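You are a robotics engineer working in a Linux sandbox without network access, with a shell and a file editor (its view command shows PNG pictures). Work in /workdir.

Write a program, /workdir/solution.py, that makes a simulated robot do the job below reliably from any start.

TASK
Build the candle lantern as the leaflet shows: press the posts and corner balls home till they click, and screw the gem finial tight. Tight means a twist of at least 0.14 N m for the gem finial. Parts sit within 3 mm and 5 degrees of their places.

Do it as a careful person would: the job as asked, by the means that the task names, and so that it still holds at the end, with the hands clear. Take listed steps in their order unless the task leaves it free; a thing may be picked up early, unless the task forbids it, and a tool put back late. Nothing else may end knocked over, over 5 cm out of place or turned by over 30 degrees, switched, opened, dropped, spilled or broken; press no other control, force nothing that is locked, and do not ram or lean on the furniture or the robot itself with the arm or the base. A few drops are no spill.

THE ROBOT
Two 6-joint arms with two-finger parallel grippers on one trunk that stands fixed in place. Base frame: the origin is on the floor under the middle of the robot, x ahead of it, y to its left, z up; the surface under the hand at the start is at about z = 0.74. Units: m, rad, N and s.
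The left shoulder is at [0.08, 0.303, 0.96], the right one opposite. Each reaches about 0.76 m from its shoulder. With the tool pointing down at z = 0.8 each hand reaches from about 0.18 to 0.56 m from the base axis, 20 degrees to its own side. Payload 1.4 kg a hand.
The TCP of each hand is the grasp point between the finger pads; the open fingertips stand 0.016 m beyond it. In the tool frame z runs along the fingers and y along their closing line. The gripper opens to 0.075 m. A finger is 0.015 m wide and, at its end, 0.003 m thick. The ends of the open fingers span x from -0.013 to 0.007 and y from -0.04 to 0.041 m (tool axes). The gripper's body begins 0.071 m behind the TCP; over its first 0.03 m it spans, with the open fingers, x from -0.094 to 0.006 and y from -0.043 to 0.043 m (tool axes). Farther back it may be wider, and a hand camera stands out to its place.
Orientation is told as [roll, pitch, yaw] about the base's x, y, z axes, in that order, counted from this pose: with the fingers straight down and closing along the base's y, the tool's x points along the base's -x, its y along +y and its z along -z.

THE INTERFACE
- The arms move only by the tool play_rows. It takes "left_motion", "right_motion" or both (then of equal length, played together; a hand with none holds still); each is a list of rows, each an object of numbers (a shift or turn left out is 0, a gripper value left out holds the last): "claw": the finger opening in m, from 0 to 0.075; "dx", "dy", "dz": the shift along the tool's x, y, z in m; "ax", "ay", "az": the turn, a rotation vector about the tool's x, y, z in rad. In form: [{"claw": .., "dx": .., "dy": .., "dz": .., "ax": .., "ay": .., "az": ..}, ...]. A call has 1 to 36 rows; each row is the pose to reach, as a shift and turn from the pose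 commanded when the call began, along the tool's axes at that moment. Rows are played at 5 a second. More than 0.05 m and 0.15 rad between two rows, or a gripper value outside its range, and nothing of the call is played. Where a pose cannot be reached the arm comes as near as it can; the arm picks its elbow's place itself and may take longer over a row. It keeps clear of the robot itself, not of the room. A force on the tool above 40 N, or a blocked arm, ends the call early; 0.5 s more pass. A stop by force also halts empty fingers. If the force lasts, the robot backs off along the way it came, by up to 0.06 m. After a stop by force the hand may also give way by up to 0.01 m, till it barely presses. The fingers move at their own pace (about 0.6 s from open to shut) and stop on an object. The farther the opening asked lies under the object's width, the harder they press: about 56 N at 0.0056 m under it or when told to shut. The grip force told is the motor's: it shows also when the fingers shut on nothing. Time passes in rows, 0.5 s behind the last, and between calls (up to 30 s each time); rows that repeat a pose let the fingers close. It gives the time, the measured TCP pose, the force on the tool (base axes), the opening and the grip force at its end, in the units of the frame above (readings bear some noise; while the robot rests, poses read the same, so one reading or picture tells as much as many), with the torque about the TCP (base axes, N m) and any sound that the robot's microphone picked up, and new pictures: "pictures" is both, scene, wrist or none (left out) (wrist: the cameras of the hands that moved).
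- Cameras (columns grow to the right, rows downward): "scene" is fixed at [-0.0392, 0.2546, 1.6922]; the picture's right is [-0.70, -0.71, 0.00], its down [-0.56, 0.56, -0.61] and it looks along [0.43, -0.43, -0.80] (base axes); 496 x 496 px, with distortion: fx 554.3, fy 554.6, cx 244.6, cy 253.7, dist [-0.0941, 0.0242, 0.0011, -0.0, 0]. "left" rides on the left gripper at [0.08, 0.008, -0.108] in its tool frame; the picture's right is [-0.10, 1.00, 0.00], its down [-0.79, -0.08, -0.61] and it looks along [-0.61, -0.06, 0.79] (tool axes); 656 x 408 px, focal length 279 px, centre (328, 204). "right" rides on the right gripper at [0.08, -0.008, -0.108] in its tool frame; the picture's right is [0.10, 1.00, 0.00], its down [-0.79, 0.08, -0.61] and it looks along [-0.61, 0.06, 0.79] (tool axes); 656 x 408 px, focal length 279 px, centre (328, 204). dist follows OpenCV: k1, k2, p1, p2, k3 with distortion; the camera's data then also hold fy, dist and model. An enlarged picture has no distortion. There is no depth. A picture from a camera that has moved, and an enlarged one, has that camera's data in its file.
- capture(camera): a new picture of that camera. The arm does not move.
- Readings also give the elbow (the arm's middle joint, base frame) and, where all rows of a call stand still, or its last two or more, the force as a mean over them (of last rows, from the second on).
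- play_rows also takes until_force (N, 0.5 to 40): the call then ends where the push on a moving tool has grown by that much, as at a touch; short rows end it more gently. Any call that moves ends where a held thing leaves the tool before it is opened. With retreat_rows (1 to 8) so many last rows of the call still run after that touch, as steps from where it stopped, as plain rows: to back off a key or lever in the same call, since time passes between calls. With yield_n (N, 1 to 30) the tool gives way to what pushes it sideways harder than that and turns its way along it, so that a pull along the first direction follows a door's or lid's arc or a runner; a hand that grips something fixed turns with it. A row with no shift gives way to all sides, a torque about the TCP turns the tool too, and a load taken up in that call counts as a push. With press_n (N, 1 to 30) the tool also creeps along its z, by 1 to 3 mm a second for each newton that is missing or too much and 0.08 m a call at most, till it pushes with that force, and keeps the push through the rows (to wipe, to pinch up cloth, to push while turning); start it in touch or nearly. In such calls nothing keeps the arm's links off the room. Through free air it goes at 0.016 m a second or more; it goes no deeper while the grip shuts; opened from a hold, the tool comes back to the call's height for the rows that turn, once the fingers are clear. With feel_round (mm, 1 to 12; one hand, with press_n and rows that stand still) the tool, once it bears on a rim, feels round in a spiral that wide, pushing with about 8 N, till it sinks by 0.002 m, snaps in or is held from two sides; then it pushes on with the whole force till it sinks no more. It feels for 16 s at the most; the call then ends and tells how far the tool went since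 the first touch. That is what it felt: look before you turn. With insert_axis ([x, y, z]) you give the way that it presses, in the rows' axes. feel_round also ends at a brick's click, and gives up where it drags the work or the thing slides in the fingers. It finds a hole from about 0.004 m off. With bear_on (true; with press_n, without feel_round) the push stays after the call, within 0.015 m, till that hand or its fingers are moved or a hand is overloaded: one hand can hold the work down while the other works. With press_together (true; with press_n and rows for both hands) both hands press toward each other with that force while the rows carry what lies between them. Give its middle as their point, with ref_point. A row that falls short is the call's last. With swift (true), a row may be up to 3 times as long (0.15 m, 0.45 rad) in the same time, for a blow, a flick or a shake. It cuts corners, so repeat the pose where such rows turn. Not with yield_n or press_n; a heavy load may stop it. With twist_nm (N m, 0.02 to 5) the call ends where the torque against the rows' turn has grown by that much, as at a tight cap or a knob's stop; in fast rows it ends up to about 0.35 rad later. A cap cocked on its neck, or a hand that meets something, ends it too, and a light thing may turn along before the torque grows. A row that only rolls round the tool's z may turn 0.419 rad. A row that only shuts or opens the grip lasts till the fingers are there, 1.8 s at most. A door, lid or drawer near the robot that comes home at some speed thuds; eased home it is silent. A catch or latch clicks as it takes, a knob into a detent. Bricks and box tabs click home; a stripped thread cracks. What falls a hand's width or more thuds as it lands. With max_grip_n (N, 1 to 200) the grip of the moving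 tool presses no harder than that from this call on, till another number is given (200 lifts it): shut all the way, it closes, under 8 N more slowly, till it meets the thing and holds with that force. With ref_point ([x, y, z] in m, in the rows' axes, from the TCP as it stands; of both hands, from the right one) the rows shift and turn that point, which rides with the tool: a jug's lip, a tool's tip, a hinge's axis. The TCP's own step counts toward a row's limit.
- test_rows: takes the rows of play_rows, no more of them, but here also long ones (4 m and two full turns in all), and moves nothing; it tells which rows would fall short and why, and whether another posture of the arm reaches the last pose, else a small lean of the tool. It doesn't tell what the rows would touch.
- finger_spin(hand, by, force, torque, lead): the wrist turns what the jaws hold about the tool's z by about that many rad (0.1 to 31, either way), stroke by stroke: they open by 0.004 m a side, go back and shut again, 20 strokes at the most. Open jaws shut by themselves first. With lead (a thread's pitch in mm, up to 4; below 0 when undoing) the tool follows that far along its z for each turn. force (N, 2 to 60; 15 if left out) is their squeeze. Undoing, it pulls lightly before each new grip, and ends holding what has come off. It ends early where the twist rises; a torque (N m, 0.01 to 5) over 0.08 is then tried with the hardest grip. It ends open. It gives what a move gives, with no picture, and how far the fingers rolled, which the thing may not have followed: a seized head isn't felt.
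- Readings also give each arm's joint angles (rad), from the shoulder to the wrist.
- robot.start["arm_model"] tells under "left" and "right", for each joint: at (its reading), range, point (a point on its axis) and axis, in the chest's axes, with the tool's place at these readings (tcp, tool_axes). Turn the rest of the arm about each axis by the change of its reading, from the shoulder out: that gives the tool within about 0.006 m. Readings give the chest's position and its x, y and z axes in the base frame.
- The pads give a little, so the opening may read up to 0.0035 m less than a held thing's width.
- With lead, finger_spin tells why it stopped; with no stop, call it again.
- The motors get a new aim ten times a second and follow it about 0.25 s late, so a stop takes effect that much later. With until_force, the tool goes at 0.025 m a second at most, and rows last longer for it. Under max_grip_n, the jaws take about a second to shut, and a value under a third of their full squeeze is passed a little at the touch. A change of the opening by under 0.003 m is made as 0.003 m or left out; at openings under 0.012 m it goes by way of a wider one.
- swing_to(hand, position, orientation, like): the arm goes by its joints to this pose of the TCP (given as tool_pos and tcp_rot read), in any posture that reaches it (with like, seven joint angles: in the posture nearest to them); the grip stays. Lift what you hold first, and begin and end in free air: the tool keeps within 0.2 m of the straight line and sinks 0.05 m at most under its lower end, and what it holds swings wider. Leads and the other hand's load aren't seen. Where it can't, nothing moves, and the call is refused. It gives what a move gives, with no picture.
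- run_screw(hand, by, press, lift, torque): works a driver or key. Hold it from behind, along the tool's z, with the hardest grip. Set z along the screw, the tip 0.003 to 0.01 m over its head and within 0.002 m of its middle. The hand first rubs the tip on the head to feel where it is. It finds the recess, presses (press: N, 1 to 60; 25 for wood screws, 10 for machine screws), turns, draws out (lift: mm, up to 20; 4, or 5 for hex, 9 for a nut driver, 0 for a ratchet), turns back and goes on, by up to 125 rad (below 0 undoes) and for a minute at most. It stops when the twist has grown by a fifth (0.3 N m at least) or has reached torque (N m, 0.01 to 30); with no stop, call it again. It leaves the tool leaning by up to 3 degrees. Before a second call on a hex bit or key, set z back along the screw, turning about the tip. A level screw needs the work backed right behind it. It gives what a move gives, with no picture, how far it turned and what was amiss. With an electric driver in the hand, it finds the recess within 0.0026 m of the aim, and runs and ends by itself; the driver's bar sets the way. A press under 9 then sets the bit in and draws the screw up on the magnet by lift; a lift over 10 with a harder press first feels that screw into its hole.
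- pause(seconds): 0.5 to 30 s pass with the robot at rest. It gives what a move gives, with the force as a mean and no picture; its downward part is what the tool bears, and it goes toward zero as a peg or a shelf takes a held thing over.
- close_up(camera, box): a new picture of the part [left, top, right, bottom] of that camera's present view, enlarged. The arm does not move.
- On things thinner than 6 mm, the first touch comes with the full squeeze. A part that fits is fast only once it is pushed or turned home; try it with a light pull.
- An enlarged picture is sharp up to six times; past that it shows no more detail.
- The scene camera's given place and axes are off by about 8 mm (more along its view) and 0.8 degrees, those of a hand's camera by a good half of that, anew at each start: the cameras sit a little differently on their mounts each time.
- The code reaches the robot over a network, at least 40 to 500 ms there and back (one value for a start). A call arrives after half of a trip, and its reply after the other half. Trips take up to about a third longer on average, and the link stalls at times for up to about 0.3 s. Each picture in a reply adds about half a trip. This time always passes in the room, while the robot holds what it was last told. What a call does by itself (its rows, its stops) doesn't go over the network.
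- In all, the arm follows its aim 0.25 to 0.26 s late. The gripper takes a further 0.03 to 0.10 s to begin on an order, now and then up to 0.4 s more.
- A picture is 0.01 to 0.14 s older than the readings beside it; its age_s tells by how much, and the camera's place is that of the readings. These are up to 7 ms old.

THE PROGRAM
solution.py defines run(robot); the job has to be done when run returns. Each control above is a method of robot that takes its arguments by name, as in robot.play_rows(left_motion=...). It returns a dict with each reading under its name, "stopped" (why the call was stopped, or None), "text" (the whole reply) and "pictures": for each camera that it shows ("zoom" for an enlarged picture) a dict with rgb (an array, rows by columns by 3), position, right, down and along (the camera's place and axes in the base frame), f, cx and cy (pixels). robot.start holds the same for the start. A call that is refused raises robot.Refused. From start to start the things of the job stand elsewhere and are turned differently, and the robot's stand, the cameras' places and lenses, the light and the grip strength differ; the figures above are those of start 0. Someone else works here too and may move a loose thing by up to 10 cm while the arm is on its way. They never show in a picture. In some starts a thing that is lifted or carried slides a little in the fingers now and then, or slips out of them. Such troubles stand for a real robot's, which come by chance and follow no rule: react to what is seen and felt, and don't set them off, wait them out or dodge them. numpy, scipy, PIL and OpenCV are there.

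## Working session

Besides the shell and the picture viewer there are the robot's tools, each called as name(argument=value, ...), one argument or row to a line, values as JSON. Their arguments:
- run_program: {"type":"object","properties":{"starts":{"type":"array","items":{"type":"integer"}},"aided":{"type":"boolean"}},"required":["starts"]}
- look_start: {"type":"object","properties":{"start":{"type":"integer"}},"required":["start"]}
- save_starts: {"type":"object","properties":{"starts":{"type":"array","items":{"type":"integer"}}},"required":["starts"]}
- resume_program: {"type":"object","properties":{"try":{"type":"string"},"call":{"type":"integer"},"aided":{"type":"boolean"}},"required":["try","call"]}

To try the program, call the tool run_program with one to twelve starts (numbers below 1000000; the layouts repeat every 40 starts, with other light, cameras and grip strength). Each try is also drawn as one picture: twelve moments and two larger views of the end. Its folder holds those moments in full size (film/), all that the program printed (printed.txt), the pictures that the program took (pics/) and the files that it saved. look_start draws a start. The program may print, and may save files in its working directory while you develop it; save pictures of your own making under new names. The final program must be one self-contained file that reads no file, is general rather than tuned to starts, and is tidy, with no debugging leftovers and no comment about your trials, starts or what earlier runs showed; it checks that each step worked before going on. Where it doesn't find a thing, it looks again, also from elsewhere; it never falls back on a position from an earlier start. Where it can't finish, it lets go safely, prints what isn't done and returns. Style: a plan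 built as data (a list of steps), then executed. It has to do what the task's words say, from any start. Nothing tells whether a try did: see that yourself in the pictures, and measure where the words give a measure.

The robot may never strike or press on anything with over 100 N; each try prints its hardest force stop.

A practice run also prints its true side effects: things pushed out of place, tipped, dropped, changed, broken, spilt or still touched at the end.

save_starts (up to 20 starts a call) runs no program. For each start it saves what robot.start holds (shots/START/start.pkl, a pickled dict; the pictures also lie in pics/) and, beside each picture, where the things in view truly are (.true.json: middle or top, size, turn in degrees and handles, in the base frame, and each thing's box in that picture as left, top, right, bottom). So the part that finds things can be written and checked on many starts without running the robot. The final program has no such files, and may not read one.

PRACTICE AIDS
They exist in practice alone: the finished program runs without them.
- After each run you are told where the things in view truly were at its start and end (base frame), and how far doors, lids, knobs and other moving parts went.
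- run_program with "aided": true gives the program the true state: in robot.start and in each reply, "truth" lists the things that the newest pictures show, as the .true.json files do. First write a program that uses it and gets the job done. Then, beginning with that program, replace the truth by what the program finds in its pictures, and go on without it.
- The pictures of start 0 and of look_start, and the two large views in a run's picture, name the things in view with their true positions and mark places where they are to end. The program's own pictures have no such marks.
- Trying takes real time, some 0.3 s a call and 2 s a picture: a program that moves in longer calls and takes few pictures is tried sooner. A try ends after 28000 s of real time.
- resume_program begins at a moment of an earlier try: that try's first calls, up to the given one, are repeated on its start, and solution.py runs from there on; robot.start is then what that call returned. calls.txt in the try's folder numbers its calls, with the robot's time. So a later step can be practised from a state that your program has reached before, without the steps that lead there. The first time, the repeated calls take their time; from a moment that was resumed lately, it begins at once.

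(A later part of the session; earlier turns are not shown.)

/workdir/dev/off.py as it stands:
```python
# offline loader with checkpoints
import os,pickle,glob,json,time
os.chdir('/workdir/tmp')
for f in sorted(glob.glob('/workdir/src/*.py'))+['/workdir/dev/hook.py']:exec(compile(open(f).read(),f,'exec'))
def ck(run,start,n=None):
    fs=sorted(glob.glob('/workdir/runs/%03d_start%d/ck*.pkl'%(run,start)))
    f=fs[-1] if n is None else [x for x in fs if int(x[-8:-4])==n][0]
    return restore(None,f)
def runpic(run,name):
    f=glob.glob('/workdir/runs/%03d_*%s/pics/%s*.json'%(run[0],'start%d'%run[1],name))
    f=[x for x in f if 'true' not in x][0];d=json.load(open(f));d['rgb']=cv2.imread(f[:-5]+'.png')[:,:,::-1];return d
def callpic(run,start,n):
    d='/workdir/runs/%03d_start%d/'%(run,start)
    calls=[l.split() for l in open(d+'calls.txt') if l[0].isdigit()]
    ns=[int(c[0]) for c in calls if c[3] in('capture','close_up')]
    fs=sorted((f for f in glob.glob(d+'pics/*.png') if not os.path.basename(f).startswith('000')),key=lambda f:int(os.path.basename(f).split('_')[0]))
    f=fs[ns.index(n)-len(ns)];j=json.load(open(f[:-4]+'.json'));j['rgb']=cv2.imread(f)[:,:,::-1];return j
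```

View /workdir/tmp/a.png

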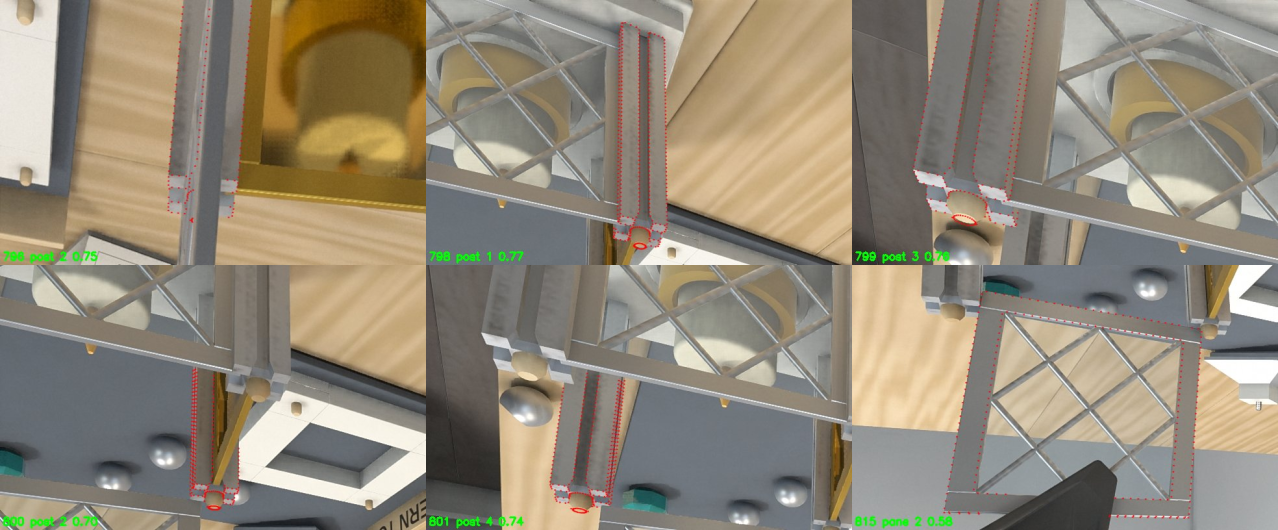

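```bash
cd /workdir && cat src/c_parts.py
```

```text
# ---------------------------------------------------------------------------
# The kit (mm; each part's z is up as it sits in the lantern)
# ---------------------------------------------------------------------------

TABLE = 0.74
MAT = 8 * MM
CORNERS = np.array([(1, 1), (-1, 1), (-1, -1), (1, -1)])
QUARTERS = [turn(UP * k * math.pi / 2) for k in range(4)]
RACK_PITCH = 68
RACK_PLACES = (np.arange(4) - 1.5) * RACK_PITCH
X, Y, Z = np.eye(3)


def plinth_shape():
    s = Shape().lathe([(66, 2, 0), (70, 7, 0.5), (66, 11, 0), (66, 20, 1), (0, 20, 0)], 4, ribs=0)
    s.lathe([(66, 20, 0), (31.9, 20, 0.2), (31.9, 25.5, 0.6), (27.1, 25.5, 0.6), (27.1, 20, 0)], ribs=0)
    for corner in CORNERS:
        s.lathe([(9, 20, 0), (5.3, 20, 2), (5.3, 10, 0)], 4, 50 * corner, ribs=0, dark=1)
    return s.block([(66, 0), (66, 20)], 4).block([(70, 0), (70, 9)], 4).block([(31.9, 20), (31.9, 25.5)])


def cup_shape():
    s = Shape().lathe([(24.5, 0, 0), (26, 1.5, 0.7), (26, 24, 1), (21.1, 24, 1), (19.7, 22, 0.4), (19.7, 4, 0)])
    return s.block([(26, 0), (26, 24)])


def candle_shape():
    s = Shape().lathe([(17.3, 0, 0), (19, 1.7, 1), (19, 46.5, 1), (0, 46.5, 0)])
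    s.lathe([(2, 48, 0), (4.3, 53.5, 0), (0.7, 67, 0)])
    return s.block([(19, 0), (19, 46)]).block([(3.5, 46), (0.5, 67)], 4)


def post_shape():
    s = Shape()
    for R in QUARTERS:
        s.line(R @ (9, 9, 0), R @ (9, 9, 100), R @ X, R @ Y)
        for out, side in (R.T[:2], R.T[1::-1]):
            foot, flare, mouth = 9 * out + 2 * side, 9 * out + 2 * side + 96 * Z, 9 * out + 3.5 * side + 100 * Z
            s.line(foot, flare, out, -side, 0.7).line(flare, mouth, out, Z / 2 - side)
            s.line(mouth, 9 * (out + side) + 100 * Z, out, Z, 2).line(mouth, 3.5 * (out + side) + 100 * Z, Z, Z / 2 - side, 2)
            s.line(foot, 9 * (out + side), out, -Z, 2)
        s.solid(np.vstack([box_corners((2, 9), (2, 9), (0, 96)), box_corners((3.5, 9), (3.5, 9), (100,))]) @ R.T)
    s.lathe([(9, 100, 0), (3.9, 100, 1), (3.9, 105, 0), (2.2, 106.7, 1), (0, 106.7, 0)])
    s.block([(3.9, 100), (3.9, 105), (2.2, 107)])
    s.lathe([(0, -10, 0), (3.5, -10, 1), (5, -8.5, 1), (5, 0, 0)], 4)
    return s.block([(3.5, -10), (5, -8.5), (5, 0)], 4).block([(4, 0), (4, 100)], 4)


def pane_shape():
    s = Shape(3).box((-44, 44), (-1.5, 1.5), (0, 98), 1, 1, 1)
    window = np.array([(-36, 0, 8), (36, 0, 8), (36, 0, 90), (-36, 0, 90)])
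    for face, (a, b) in itertools.product((Y, -Y), zip(window, np.roll(window, -1, 0))):
        s.line(a + 1.5 * face, b + 1.5 * face, face, face + 0.01 * (49 * Z - (a + b) / 2), 0.5)
    return s


def frame_shape():
    s = Shape().lathe([(37, 14.3, 0), (37, 0, 0.3), (64, 0, 0.5), (64, 14.3, 1), (37, 14.3, 1), (37, 0, 0)], 4, ribs=0.5)
    for corner, R in zip(CORNERS, QUARTERS):
        s.lathe([(9, 14.3, 0), (2.9, 14.3, 1), (2.9, 20.3, 0), (2, 21.5, 1), (0, 21.5, 0)], 0, 53 * corner)
        s.solid(box_corners((37, 64), (-64, 64), (0, 14)) @ R.T).block([(2.9, 14), (2.9, 21.7)], 4, 53 * corner)
    return s


def ball_shape():
    s = Shape(1).lathe([(3.2, 0, 0), (3.2, -7, 0.5), (4.2, -8, 1), (8.26, -8, 1), (11.5, -2, 0)], ribs=0)
    s.spheres.append((11.5 * MM, -8 * MM))
    return s.block([(8.26, -8), (11, -3), (11, 3), (8, 8), (3, 11)])


def roof_shape():
    s = Shape().lathe([(0, 0, 0), (40, 0, 0.5), (40, 4, 1), (15, 22, 0.7), (15, 38, 1), (0, 38, 0)], 4)
    s.lathe([(9, 38, 0), (2.4, 38, 1), (2.4, 46, 0), (1.8, 47, 0.5), (0, 47, 0)]).block([(2.2, 38), (2.2, 47)], 4)
    return s.block([(40, 0), (40, 4), (15, 22)], 4).block([(15, 22), (15, 38)], 4).block([(36, -6), (36, 0)], 4)


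def finial_shape():
    profile = [(8.4, 0), (13, 5), (13, 16), (7.5, 24.1)]
    s = Shape(1.5).lathe([(4, 0, 0)] + [(*p, 1) for p in profile] + [(0, 24.1, 0)], 8)
    return s.lathe([(3.3, 3, 0), (3.3, 0.1, 1.5), (3.8, 0, 0.7), (7, 0, 0)], 8, ribs=0, dark=-1).block(profile, 8)


def rack_shape():
    """The tray of the walls; its origin is on the table, in the middle of the row of posts."""
    s = Shape(6).box((-142, 149), (-29, 188), (0, 8), ribs=0).box((149, 155), (-29, 187), (0, 35), 0.3, 0, 0.3)
    s.box((-123.5, 123.5), (-15, 15), (8, 20), 0.7)
    for x, side in itertools.product(RACK_PLACES, (1, -1)):
        s.box((x + 2.2 * side, x + 10 * side)[::side], (75, 164), (8, 24.5), 0.5, 0.1)
    return s


def tray_shape():
    return Shape(6).box((-145, 145), (-128.5, 128.5), (0, 8), ribs=0).box((145, 151), (-128.5, 128.5), (0, 32), 0.3, 0, 0.3)


# A finger's sections: z, the x of its back edge, and the y of its inner and outer face.
FINGER = np.array([(16, -6.5, 0, 2.8), (-11, -30, 0.8, 7.6), (-25, -53, 1.7, 13.5), (-35, -95, 2.4, 17.6),
                   (-50, -95, 3, 24)])
FINGER_FRONT = 5.6


@functools.lru_cache(maxsize=None)
def hand_shape(opening):
    """The gripper at an opening in whole tenths of a mm; its edges are those that its own camera sees."""
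    s = Shape()
    for side in (1, -1):
        def at(x, y, z):
            return x, side * (y + opening / 20), z
        for a, b, other, weight in (((0, 16), (2.8, 16), Z, 3), ((2.8, 16), (7.6, -11), side * Y, 1),
                                    ((7.6, -11), (19.7, -40), side * Y, 1), ((0, 16), (0.8, -11), -side * Y, 0.3),
                                    ((0.8, -11), (2.7, -40), -side * Y, 0.3)):
            s.line(at(FINGER_FRONT, *a), at(FINGER_FRONT, *b), X, other, weight)
        s.line(at(-6.5, 0, 16), at(-30.3, 0.7, -12), -side * Y, Z - X)
        s.line(at(-6.5, 0, 16), at(FINGER_FRONT, 0, 16), -side * Y, Z)
        for pair in zip(FINGER, FINGER[1:]):
            s.solid([at(x, y, z) for z, back, *faces in pair for x in (back, FINGER_FRONT) for y in faces])
    half = max(46, opening / 20 + 24)
    s.solid(box_corners((-97, 8), (-half, half), (-85, -50))).solid(box_corners((-97, -10), (-33, 33), (-200, -85)))
    return s


@functools.lru_cache(maxsize=None)
def hand_hull(opening):
    """The gripper with its camera, at an opening in whole mm."""
    s = Shape().add(hand_shape(10 * opening), np.eye(4))
    return s.solid(box_corners((64, 104), (-22, 22), (-134, -92))).solid(box_corners((-10, 70), (-10, 10), (-140, -110)))


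# Colours as ranges of warmth, (red - blue) / (red + blue), and of brightness relative to the table.
TEAL, GOLD, SLATE = (-1, -0.25, 0.15, 9), (0.36, 1, 0.2, 9), (-0.3, 0.04, 0.2, 0.95)
PALE, GREY, TOP = (-0.12, 0.16, 0.66, 9), (-0.15, 0.15, 0.3, 9), (0.03, 1, 0.65, 9)


class Kind:
    """spins: how many turns about z look the same (0: round). rests: the tilt, height and roll of each way that it
    can lie. It is gripped along its y, where it is width thick, at one of the pinches (x, y, z, cost, and the hand's
    tilt unless that is free), with the fingertips reaching depth beyond. entry: how far above its seat it comes clear.
    drop: how far above its place it may be let go. echoes: the shifts at which it looks partly like itself. slants:
    how far the fingers may be askew to its faces when they take it."""

    def __init__(self, shape, spins, tint, rests=((0, 0),), width=0, pinches=(), depth=0, entry=0, leans=(0,),
                 twists=(0,), core=None, drop=0, echoes=(), slants=(0,)):
        self.shape, self.spins, self.tint, self.width, self.entry = shape, spins, tint, width * MM, entry * MM
        self.drop, self.stands, self.slants = drop * MM, rests[0][0] == 0, slants
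        self.echoes = [pose(side * shift * MM) for shift in echoes for side in (1, -1)]
        self.deep = entry > 50                              # it slides a long way down between guides
        self.narrowest = max(self.width - 3.5 * MM, MM)     # the least that the soft pads read when they hold it
        self.rests = [pose(UP * height * MM, turn(Y * tilt * DEG) @ turn(UP * sum(roll) * DEG))
                      for tilt, height, *roll in rests]
        self.corners = np.vstack(shape.corners)
        self.middle = (self.corners.min(0) + self.corners.max(0)) / 2
        self.radius = np.linalg.norm(self.corners - self.middle, axis=1).max()
        inside = np.random.default_rng(0).uniform(self.corners.min(0), self.corners.max(0), (2000, 3))
        self.core = inside[shape.distance(inside) < -MM][:30] if core is None else np.array(core) * MM
        self.turns = np.array([yawed(a) for a in np.linspace(0, 2 * math.pi, spins or 24, endpoint=False)])
        self.pad = np.array([-2, 0, FINGER[0, 0] - depth]) * MM
        self.top = max((pinch[2] * MM for pinch in pinches), default=0) + self.pad[2]
        ways = [(pinch, twist, tilt, lean) for pinch in pinches for twist in twists
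                for tilt in pinch[4:] or range(-180, 180, 12) for lean in leans]
        self.grasps = np.array([yawed(twist * DEG) @ tool_pose(np.array(pinch[:3]) * MM, 0, tilt * DEG, lean * DEG)
                                for pinch, twist, tilt, lean in ways]).reshape(-1, 4, 4) @ pose(-self.pad)
        self.awkward = np.array([pinch[3] + (lean / 22) ** 2 for pinch, _, _, lean in ways])

    def slanted(self, grasps, slant):
        return grasps @ pose(self.pad, turn(X * slant * DEG)) @ pose(-self.pad)

    def yaws(self, rest, step):
        """The turns about the vertical that are worth telling apart when it lies in this way."""
        upright = abs(rest[2, 2]) > 0.99
        span = {0: 0, 1: 40 * DEG}.get(self.spins, 2 * math.pi / max(self.spins, 1)) if upright else 2 * math.pi
        count = max(1, math.ceil(span / step))
        return (np.arange(count) - count // 2) * span / count


PANE_BORDER = [(x, 0, z) for x in range(-40, 41, 10) for z in (54, 74, 94) if abs(x) == 40 or z == 94]
PANE_PINCHES = [(0, 0, 86, 1), (-14, 0, 76, 0), (14, 0, 76, 0), (-26, 0, 86, 2), (26, 0, 86, 2)]
RING_PINCHES = [(0, 0, 23, 0, 0), (3, 0, 24.8, 2, 12), (3.6, 0, 26.4, 4, 24), (4, 0, 27.6, 6, 36), (3.4, 0, 28.6, 8, 48)]
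PLINTH = Kind(plinth_shape(), 4, PALE, ((0, 0),), 63.8, RING_PINCHES, 2, 8, twists=range(0, 360, 15))
PLINTH.turns = PLINTH.turns[:1]     # it keeps its heading when it is moved
CUP = Kind(cup_shape(), 0, GOLD, ((0, 0), (180, 24), (90, 26)), 52, [(0, 0, 18, 0)], 9, 5)
CANDLE = Kind(candle_shape(), 0, PALE, ((0, 0), (90, 19), (21, 3)), 38, [(0, 0, 33, 0), (0, 0, 14, 0.5)], 9, 21)
POST = Kind(post_shape(), 4, GREY, ((90, 9),), 18, [(0, 0, 78, 0), (0, 0, 89, 1), (0, 0, 45, 3)], 8, 10)
MIRROR, PANE = (Kind(pane_shape(), 2, tint, ((90, 1.5, 90),), 3, PANE_PINCHES, 10, 98, core=PANE_BORDER,
                     echoes=[3 * Y], slants=range(-20, 21, 5)) for tint in (GOLD, GREY))
FRAME = Kind(frame_shape(), 4, PALE, ((0, 0),), 27, [(0, y, z, z / 2 - 4) for y in (50.5, -50.5) for z in (8, 10)], 5, 7,
             echoes=(27 * X, 27 * Y))
BALL = Kind(ball_shape(), 0, GREY, ((0, 9),), 23, [(0, 0, 0, 0)], 4.5, 8, (0, -14, 14, -28, 28), drop=2)
ROOF = Kind(roof_shape(), 4, (-0.12, 0.16, 0.45, 9), ((0, 6),), 30, [(0, 0, 31, 0)], 6, 7)
FINIAL = Kind(finial_shape(), 8, TEAL, ((0, 0), (180, 24), (90, 13), (124.2, 19.8), (47.4, 6.2)), 27.5, [(0, 0, 11, 0)], 6, 3)

POST_HOLES = [pose((x * MM, 0, 20 * MM)) for x in RACK_PLACES]
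SLOT_DEPTH = 17 * MM
PANE_SLOTS = [pose((x * MM, 120 * MM, MAT), QUARTERS[1]) for x in RACK_PLACES]
TRAY = Kind(tray_shape(), 1, SLATE)
RACK = Kind(rack_shape(), 1, SLATE, core=list(itertools.product(range(-130, 131, 30), (-24, 30, 55, 178), (8,))))
FULL_RACK = Kind(functools.reduce(lambda shape, hole: shape.add(POST.shape, hole), POST_HOLES, rack_shape()), 1, SLATE,
                 core=RACK.core / MM)
# Stretches along the open lanes of the rack's mat: inside its near end, past its far end, inside that, and before the near end.
MAT_ENDS = np.array([list(itertools.product(x + np.arange(-18, 19, 9), (-23, 28, 40, 52, 64, 178), (4,)))
                     for x in (-108, 185, 115, -176)]) * MM
FLAT = (PLINTH, TRAY, RACK, FULL_RACK)
```

```bash
cd /workdir && python tmp/u2.py 47:133 2 1.0 636 637 643 793 2>&1 | tail -3; cat tmp/u2.py
```

```text
exec(open('/workdir/dev/off.py').read())
import sys
run,start=map(int,sys.argv[1].split(':'));cols=int(sys.argv[2]);sc=float(sys.argv[3]);ims=[]
for n in map(int,sys.argv[4:]):
    o=glob.glob('/workdir/runs/%03d_start%d/o/%04d_*'%(run,start,n))
    im=cv2.imread(o[0]) if o else np.ascontiguousarray(callpic(run,start,n)['rgb'][:,:,::-1])
    if not o:cv2.putText(im,str(n),(4,400),0,.55,(0,255,0),2)
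    ims.append(cv2.resize(im,(int(656*sc),int(408*sc)),interpolation=cv2.INTER_AREA))
while len(ims)%cols:ims.append(ims[0]*0)
cv2.imwrite('/workdir/tmp/a.png',np.vstack([np.hstack(ims[i:i+cols]) for i in range(0,len(ims),cols)]))
```

View /workdir/tmp/a.png

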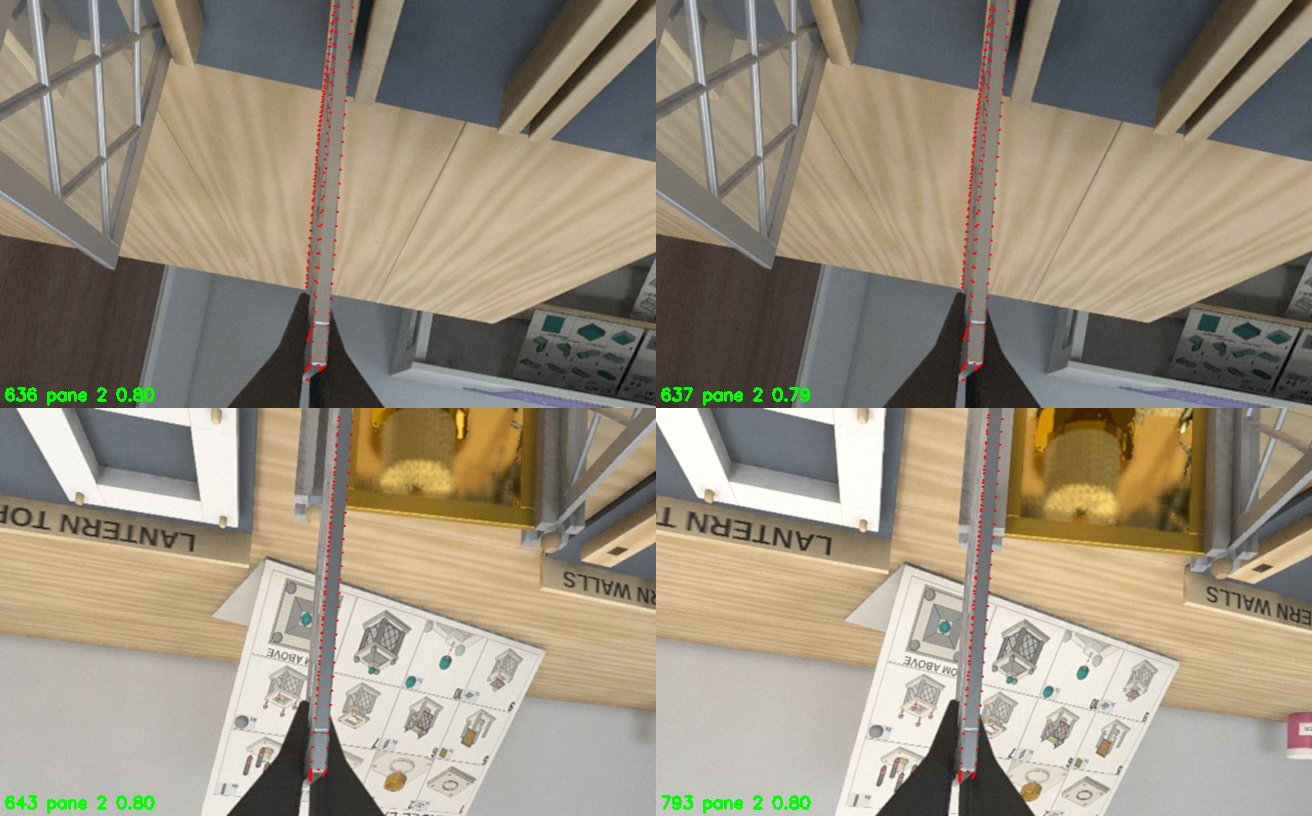

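```bash
cd /workdir && sed -n 150,352p src/d_vision.py; sed -n 120,235p src/i_station.py
```

```text
def rough_steps(outlines, cov, wanted):
    """The few most promising steps from the outlines' pose, by a coarse-to-fine random search."""
    flow = np.concatenate([o.flow for o in outlines])
    values, vectors = np.linalg.eigh(cov)
    root = vectors * np.sqrt(np.maximum(values, 0))
    _, travel, axes = np.linalg.svd((flow @ root).reshape(-1, 6) / math.sqrt(len(flow)), full_matrices=False)
    root = root @ axes.T
    slack = 2
    while np.prod(np.maximum(2.2 * travel / slack, 1)) > 3000:
        slack *= 2
    rng = np.random.default_rng(0)
    cells = np.prod(np.maximum(2.2 * travel / slack, 1))
    draws = rng.normal(size=(int(200 + 3 * cells), 6)) * np.where(travel > slack / 3, 1.25, 0)
    draws[0] = 0
    while True:
        score = 0
        for o in outlines:
            shifts = (draws @ (o.flow @ root).reshape(-1, 6).T).astype(np.float32).reshape(len(draws), -1, 2)
            score = score + o.picture.edge_score(slack, o.pixels + shifts, direction_bins(o.normals)) @ o.weights
        score = score / sum(o.weights.sum() for o in outlines) - 0.004 * (draws ** 2).sum(1)
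        draws, best = draws[np.argsort(-score)], []
        while len(draws) and len(best) < (wanted if slack == 1 else 12):
            best.append(draws[0])
            draws = draws[np.linalg.norm((draws - draws[0]) * travel, axis=1) > max(2.5, slack)]
        if slack == 1:
            return [root @ z for z in best]
        jitter = rng.normal(size=(150, 1, 6)) * np.minimum(0.45 * slack / np.maximum(travel, 1e-9), 0.8)
        jitter[0] = 0
        draws, slack = (np.array(best) + jitter).reshape(-1, 6), slack // 2


def refine(pictures, camera, shape, start, prior, cov, screens):
    """Pulls the shape's edges onto the pictures' edges, from a start within a few pixels."""
    T, stiffness = start, np.linalg.inv(cov)
    for widths in ((2.0, 1.6, 1.3, 1.0), (1.0, 0.8, 0.8, 0.8)):
        outlines = [o for o in (Outline(p, camera, shape, T, screens) for p in pictures) if len(o.points) > 3]
        if not outlines:
            return Fit(T)
        offsets, strength, glare = (np.concatenate(part) for part in zip(*(o.candidates(6) for o in outlines)))
        jacobian, weights, scale = (np.concatenate([getattr(o, name) for o in outlines])
                                    for name in ("jacobian", "weights", "scale"))
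        variance = (0.4 ** 2 + (0.08 * MM * scale) ** 2) * max(4, weights.sum() / 30)
        step, away = np.zeros(6), gap(T, prior)
        for width in widths:
            misfit = offsets - (jacobian @ step)[:, None]
            match = strength * np.exp(-0.5 * misfit ** 2 / (width ** 2 + (0.1 * MM * scale[:, None]) ** 2))
            share = match / (match.sum(1, keepdims=True) + 0.15)
            trust = weights * share.sum(1) / variance
            target = (share * offsets).sum(1) / np.maximum(share.sum(1), 1e-9)
            info, pull = jacobian.T * trust @ jacobian, jacobian.T @ (trust * target)
            step = np.linalg.solve(info + stiffness, pull - stiffness @ away)
        T = nudged(T, step)
    telling = weights * np.where(glare, 0.2, 1)
    length, away = sum(o.seen for o in outlines), gap(T, prior)
    return Fit(T, info, pull - info @ step, telling @ match.max(1) / telling.sum(), min(1.0, length / outlines[0].whole),
               length * telling.sum() / weights.sum(), away @ stiffness @ away)


def fit_shape(pictures, camera, shape, T, cov, screens=(), tries=3):
    """The pose near T (covariance cov) at which the shape explains the pictures best."""
    outlines = [o for o in (Outline(p, camera, shape, T, screens, 200) for p in pictures) if len(o.points) > 3]
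    if not outlines:
        return Fit(T)
    fits = [refine(pictures, camera, shape, nudged(T, step), T, cov, screens)
            for step in rough_steps(outlines, cov, tries)]
    return max(fits, key=lambda fit: fit.score)


def sightings(picture, camera, kind, rests, allowed):
    """(score, pose) of the best places on the table at which the picture shows such a thing, for each way to lie."""
    eye, axes = camera[:3, 3], camera[:3, :3]
    size = kind.radius * picture.f / (1.15 * (eye[2] - TABLE))
    slack = int(np.clip(2 ** round(math.log2(size / 9)), 1, 8))
    floor = TABLE + (0 if kind in FLAT else MAT / 2)
    pixels = np.mgrid[0:picture.width:slack, 0:picture.height:slack].reshape(2, -1).T
    rays, tiles = picture.rays(pixels) @ axes.T, np.floor(pixels / (0.4 * picture.f)) @ [1, 100]
    found = []
    for number, rest in enumerate(rests):
        spots = eye + rays * (floor + moved(rest, kind.middle)[2] - eye[2]) / np.minimum(rays[:, 2:], -0.05)
        usable = allowed(spots)
        for tile in np.unique(tiles[usable]):
            here = spots[usable & (tiles == tile)]
            shifts = np.float32((here - here.mean(0)) @ axes)[:, None]
            for yaw in kind.yaws(rest, 1.3 * slack / min(size, 90)):
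                T = pose(here.mean(0), (yawed(yaw) @ rest)[:3, :3]) @ pose(-kind.middle)
                score = placings(picture, inv(camera) @ T, kind, shifts, slack)
                for _ in range(3):
                    best = score.argmax()
                    found.append((score[best], number, pose(here[best] - here.mean(0)) @ T))
                    score[np.linalg.norm(here - here[best], axis=1) < 0.7 * kind.radius] = 0
    kept = []
    for score, number, T in sorted(found, key=lambda entry: -entry[0])[:300]:
        middle = moved(T, kind.middle)
        if score > 0 and all(number != n or np.linalg.norm(middle - m) > 0.7 * kind.radius for _, _, n, m in kept):
            kept.append((score, T, number, middle))
    return [entry[:2] for entry in kept]


def placings(picture, view, kind, shifts, slack):
    """How well edges and colour match a thing at this pose in the camera's frame, for each of the shifts."""
    core, score = np.float32(moved(view, kind.core)), np.zeros(len(shifts))
    likely = picture.share(kind.tint, picture.project(core[::4] + shifts)) > 0.3
    if likely.any():
        eye = inv(view)[:3, 3]
        points, tangents, weights, _ = kind.shape.edges(eye)
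        marks = np.searchsorted(np.cumsum(weights), (np.arange(60) + 0.5) / 60 * weights.sum())
        marks = marks[~kind.shape.hides(eye, points[marks])]
        seen = np.float32(moved(view, points[marks]))
        along = picture.project(seen + MM * tangents[marks] @ view[:3, :3].T) - picture.project(seen)
        edges = picture.edge_score(slack, picture.project(seen + shifts[likely]), direction_bins(along[:, ::-1] * [1, -1]))
        colour = picture.share(kind.tint, picture.project(core + shifts[likely]))
        score[likely] = (edges.mean(1) + 0.1) * np.minimum(1.25 * colour, 1)
    return score


def aimed(T, way):
    """T, swung the shortest way till its z lies along way."""
    return pose(T[:3, 3], Rotation.align_vectors([way], [T[:3, 2]])[0].as_matrix() @ T[:3, :3])


def ball_attitudes(picture, camera, T):
    """The two likeliest poses of a ball at T that turn its hole towards the camera, if any do."""
    view = inv(camera) @ T
    steps = np.arange(3000) + 0.5
    ways = np.c_[np.cos(2.4 * steps), np.sin(2.4 * steps), 1 - steps / 1500]
    ways[:, :2] *= np.sqrt(1 - ways[:, 2:] ** 2)
    ways = ways[ways @ unit(view[:3, 3]) < -0.25]
    first = unit(np.cross(ways, (0.6, 0.8, 0)))
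    angles = np.linspace(0, 2 * math.pi, 20, endpoint=False)[:, None, None]
    ring = (np.cos(angles) * first + np.sin(angles) * np.cross(ways, first)).transpose(1, 0, 2)
    hole, lip, flat, rim = (picture.project(view[:3, 3] + (8 * ways[:, None] + radius * ring) * MM)
                            for radius in (2, 3.7, 6.2, 8.26))
    slack = 4 if picture.f / view[2, 3] > 3 / MM else 2
    edges = sum(picture.edge_score(slack, circle, direction_bins(
        (np.roll(circle, 1, 1) - np.roll(circle, -1, 1))[..., ::-1] * [1, -1])).mean(1) for circle in (lip, rim)) / 2
    inside, around = (picture.sample(circle).mean(2) for circle in (hole, flat))
    contrast = np.abs(around.mean(1) - inside.mean(1)) / (around.mean(1) + inside.mean(1) + 10)
    score, found = edges + np.minimum(contrast, 0.25) - around.std(1) / around.mean(1), []
    while len(found) < 2 and score.max() > 0.35:
        way = ways[score.argmax()]
        found.append(aimed(T, -camera[:3, :3] @ way))
        score[ways @ way > 0.97] = 0
    return found


def ball_profiles(picture, camera, T):
    """Poses of a ball at T whose flat, seen edge-on, would explain a straight stretch in its outline."""
    centre = moved(inv(camera), T[:3, 3])
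    ways = np.array([turn(unit(centre) * k * 5 * DEG) @ unit(np.cross(centre, Y)) for k in range(72)])[:, None]
    offsets = np.linspace(-5, 5, 7)[:, None]
    line = centre + offsets * np.cross(unit(centre), ways) * MM
    arc = picture.project(line + np.sqrt(11.5 ** 2 - offsets ** 2) * ways * MM)
    rounded = picture.edge_score(2, arc, direction_bins(arc - picture.project(centre))).mean(1)
    depths = np.arange(8, 10.1, 0.25)[:, None, None, None]
    straight = picture.edge_score(2, picture.project(line + depths * ways * MM), direction_bins(ways)).mean(2)
    depth, way = np.unravel_index((straight - rounded).argmax(), straight.shape)
    lean = math.asin(depths[depth].item() / 11.5) - math.asin(8 / 11.5)
    holes = [math.cos(lean) * ways[way, 0] + side * math.sin(lean) * unit(centre) for side in (1, -1)]
    return [aimed(T, -camera[:3, :3] @ hole) for hole in holes if straight[depth, way] > rounded[way] + 0.42]


def unsure(ball):
    """Whether it is still open which way the hole of a ball points."""
    if not ball.parent:
        return True
    across = ball.pose()[:3, :2]
    return np.trace(across.T @ ball.belief.relation(ball, ball.parent)[1][3:, 3:] @ across) > (4 * DEG) ** 2


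def hole_score(picture, camera, holed, blank):
    """How well the edges of a ball's hole show, less the unevenness of the flat around it."""
    ring = np.array([(r * math.cos(a), r * math.sin(a), -8) for r in (5.2, 6.2, 7.2) for a in np.arange(24) * 15 * DEG])
    flat = picture.sample(picture.project(moved(inv(camera) @ holed.T, ring * MM))).mean(1)
    gain = (holed.support * holed.length - blank.support * blank.length) / max(holed.length - blank.length, 20)
    return gain - 1.5 * min(flat.std() / flat.mean(), 0.15)


def fit_part(picture, camera, body, T, cov, screens, tries=3):
    """As fit_shape; but the thing may also lie at an echo of that pose, and a ball may have its hole anywhere else."""
    fit = blank = fit_shape([picture], camera, body.shape, T, cov, screens, tries)
    if body.kind and fit.support < (0.5 if body.kind.deep else 0.8):
        echoes = [fit_shape([picture], camera, body.shape, fit.T @ echo, spread(3 * MM, 0.7 * DEG), screens, 2)
                  for echo in body.kind.echoes]
        fit = max([fit] + [echo for echo in echoes if echo.support > fit.support + 0.1], key=lambda entry: entry.evidence)
    if body.kind is not BALL or fit.seen < 0.3:
        return fit
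    sight, options = unit(camera[:3, 3] - T[:3, 3]), []
    if sight @ T[:3, 2] < -0.2:
        blank = fit_shape([picture], camera, body.shape, aimed(T, UP if sight[2] > 0.4 else sight), cov, screens, tries)
        hidden = fit.length < blank.length + 20
        options.append((0.25 if hidden else hole_score(picture, camera, fit, blank) + 0.12, fit))
    for there in ball_attitudes(picture, camera, max(fit, blank, key=lambda entry: entry.evidence).T):
        holed = fit_shape([picture], camera, body.shape, there, spread(0.5 * MM, 4 * DEG), screens, 1)
        options.append((hole_score(picture, camera, holed, blank), holed))
    fit = max(options + [(0.24, blank)], key=lambda option: option[0])[1]
    if fit is not blank or blank.support < 0.5 or not unsure(body):
        return fit
    cuts = [fit_shape([picture], camera, body.shape, there, spread(0.4 * MM, 4 * DEG), screens, 1)
            for there in ball_profiles(picture, camera, blank.T)]
    if cuts: log("CUTS", blank.support, [cut.support for cut in cuts])  #dev
    return max([cut for cut in cuts if cut.support > blank.support + 0.11] or [blank], key=lambda entry: entry.evidence)
        for _ in range(min(tries, len(choices))):
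            best = costs.argmin()
            _, arm, tools, _ = choices[best]
            if not self.other(arm).held:
                self.park(self.other(arm))
            if arm.reaches(tools):
                return choices[best]
            costs += 2 * likeness(ends, tools[-1]) * [choice.arm is arm for choice in choices]
            costs[best] = math.inf

    # Looking

    def screens(self, camera, body, T=None):
        """All that may stand between a camera and a body."""
        eye = camera.pose()[:3, 3]
        middle, radius = (body.pose()[:3, 3], 0.05) if body in self.arms else (
            moved(body.pose() if T is None else T, body.kind.middle), body.kind.radius)
        screens = [(arm.shape, arm.pose(), (0.8 if arm.camera is camera else 2) * MM)
                   for arm in self.arms if arm is not body and np.linalg.norm(arm.pose()[:3, 3] - eye) < 0.45]
        screens.append((STAND, np.eye(4), 0))
        for thing in self.located():
            centre = moved(thing.pose(), thing.kind.middle)
            nearest = eye + (middle - eye) * np.clip((centre - eye) @ (middle - eye) / np.sum((middle - eye) ** 2), 0, 1)
            if thing is not body and np.linalg.norm(centre - nearest) < radius + thing.kind.radius and thing.kind is not TRAY:
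                screens.append((thing.shape, thing.pose(), -MM if thing is getattr(body, "parent", None) else 0.6 * MM))
        return screens

    def learn(self, camera, body, fit):
        """Takes a fit into the belief; a body that is not where it was thought to be has shifted."""
        if body.kind is BALL and fit.T[:3, 2] @ body.pose()[:3, 2] < 0.97:
            body.T = pose(body.T[:3, 3], (inv(body.parent.pose()) @ fit.T)[:3, :3])
            body.loosen(spread(0, 10 * DEG))
        sight = fit.T[:3, 3] - camera.pose()[:3, 3]
        bias = spread(0.1 * MM, 0.15 * DEG) + block_diag(0.004 ** 2 * np.outer(sight, sight), np.zeros((3, 3)))
        soften = np.linalg.inv(np.eye(6) + fit.info @ (bias + untold(camera, body, 2 * MM, 2 * DEG)))
        info, pull = soften @ fit.info, soften @ (fit.info @ gap(fit.T, body.pose()) + fit.pull)
        for looser in (1, 4, 25, 0):
            H, cov = self.belief.relation(body, camera)
            weighed = np.linalg.solve(np.eye(6) + info @ cov, pull)
            fit.surprise = weighed @ cov @ weighed
            if fit.surprise < 22 or not looser or body in self.arms:
                break
            for shifted in {body, body.root()}:
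                shifted.loosen(looser * shifted.play)
        self.belief.update(H, info, pull)

    def measure(self, camera, picture, body, strict=False):
        """Fits a body to the picture near where it is expected. None if it is out of sight, else whether it is there."""
        cov, screens = 3 * self.belief.relation(body, camera)[1] + spread(0.5 * MM, 0.5 * DEG), self.screens(camera, body)
        play = np.zeros((6, 6))
        for link in {body, body.root()} if body not in self.arms else ():
            outer = carry(link.pose(), body.pose()) @ both(link.parent.pose())
            play += outer @ link.play @ outer.T
        sure = SURE.get(body.kind, 0.56)
        stiffness = untold(camera, body, 0.4 / MM, 0.6 / DEG)
        near, far = (np.linalg.inv(np.linalg.inv(cov + more * play) + stiffness) for more in (1, 12))
        fit = fit_part(picture, camera.pose(), body, body.pose(), near, screens)
        if fit.support < sure + 0.1 and fit.seen > 0.12:
            farther = fit_part(picture, camera.pose(), body, body.pose(), far, screens)
            fit = farther if farther.support > max(sure, fit.support + 0.08) else fit
        self.fit = fit  #dev
        if fit.seen < (0.4 if strict and fit.support < 0.7 else 0.22 if body.kind in (MIRROR, PANE, POST) else 0.12):
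            return None
        astray = np.linalg.norm(gap(fit.T, body.pose())[:3]) > 15 * MM
        if astray and (self.ends_match(camera, picture, fit.T) < 0.1 if body.kind is RACK
                       else fit.seen < 0.3 and fit.support < sure + 0.2):
            return None
        there = bool(fit.support > sure - (0 if strict or astray else 0.12))
        if there:
            self.learn(camera, body, fit)
        return there

    def look(self, arm, *groups, strict=False):
        """One close picture for each group of bodies; tells for each body what measure does."""
        seen = {}
        for group in groups:
            points = [moved(body.pose(), np.vstack(body.shape.corners[:2] + body.shape.corners[4:6] if body in self.arms
                                                   else body.shape.corners)) for body in group]
            picture = arm.camera.shoot(np.vstack(points), 4.5)
            for body in group:
                seen[body] = self.measure(arm.camera, picture, body, strict)
        return seen

    # Searching

    def vacant(self, spots):
        """Whether a thing that is still missing could lie at each spot."""
        free = np.all((spots[:, :2] > TABLE_SPOTS[0, :2]) & (spots[:, :2] < TABLE_SPOTS[-1, :2]), axis=1)
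        for body in self.located():
            if body.parent is self.belief and body.kind not in (RACK, TRAY):
                free &= np.linalg.norm(spots - moved(body.T, body.kind.middle), axis=1) > max(0.6 * body.kind.radius, 18 * MM)
        return free & (LEAFLET.distance(spots - self.rack.T[:3, 3]) > 0 if self.rack.parent else True)

    def underlying(self, spots):
        """Whether the tray of the loose parts could have its middle at each spot."""
        parts = [body.T[:2, 3] for body in self.located() if body.parent is self.belief and body.kind not in FLAT]
        return np.linalg.norm(spots[:, :2] - np.mean(parts or [(0, 0)], axis=0), axis=1) < 0.15 * (len(parts) > 3)

    def ends_match(self, camera, picture, T):
        """How much better the ends of the mat suit the rack at T than one place along, where it looks much the same."""
        points = moved(T, MAT_ENDS.reshape(-1, 3))
        slate = picture.share(SLATE, picture.project(moved(inv(camera.pose()), points))[:, None])
        votes = ((slate - 0.35) * camera.covers(camera.parent.pose()[None], points, 2)[0]).reshape(4, -1).mean(1)
        return min(votes[0] - votes[1], votes[2] - votes[3])

    def examine(self, camera, wide, body, guess):
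        """The best fit of a missing body to a close picture of a place, over all the ways that it can lie."""
        kind, middle = body.kind, moved(guess, body.kind.middle)
        picture, guesses = wide, [guess]
        if kind.radius < 0.12:
            picture = camera.shoot(middle + 1.2 * kind.radius * np.vstack([np.eye(3), -np.eye(3)]))
            near = sightings(picture, camera.pose(), kind, kind.rests,
                             lambda spots: np.linalg.norm(spots - middle, axis=1) < 8 * MM + 0.25 * kind.radius)
            guesses = [T for _, T in near[:2 * len(kind.rests)]] or guesses
        if kind is FULL_RACK:
            guesses = [max((guess @ pose(places * RACK_PITCH * MM * X) for places in (0, -1, 1)),
```

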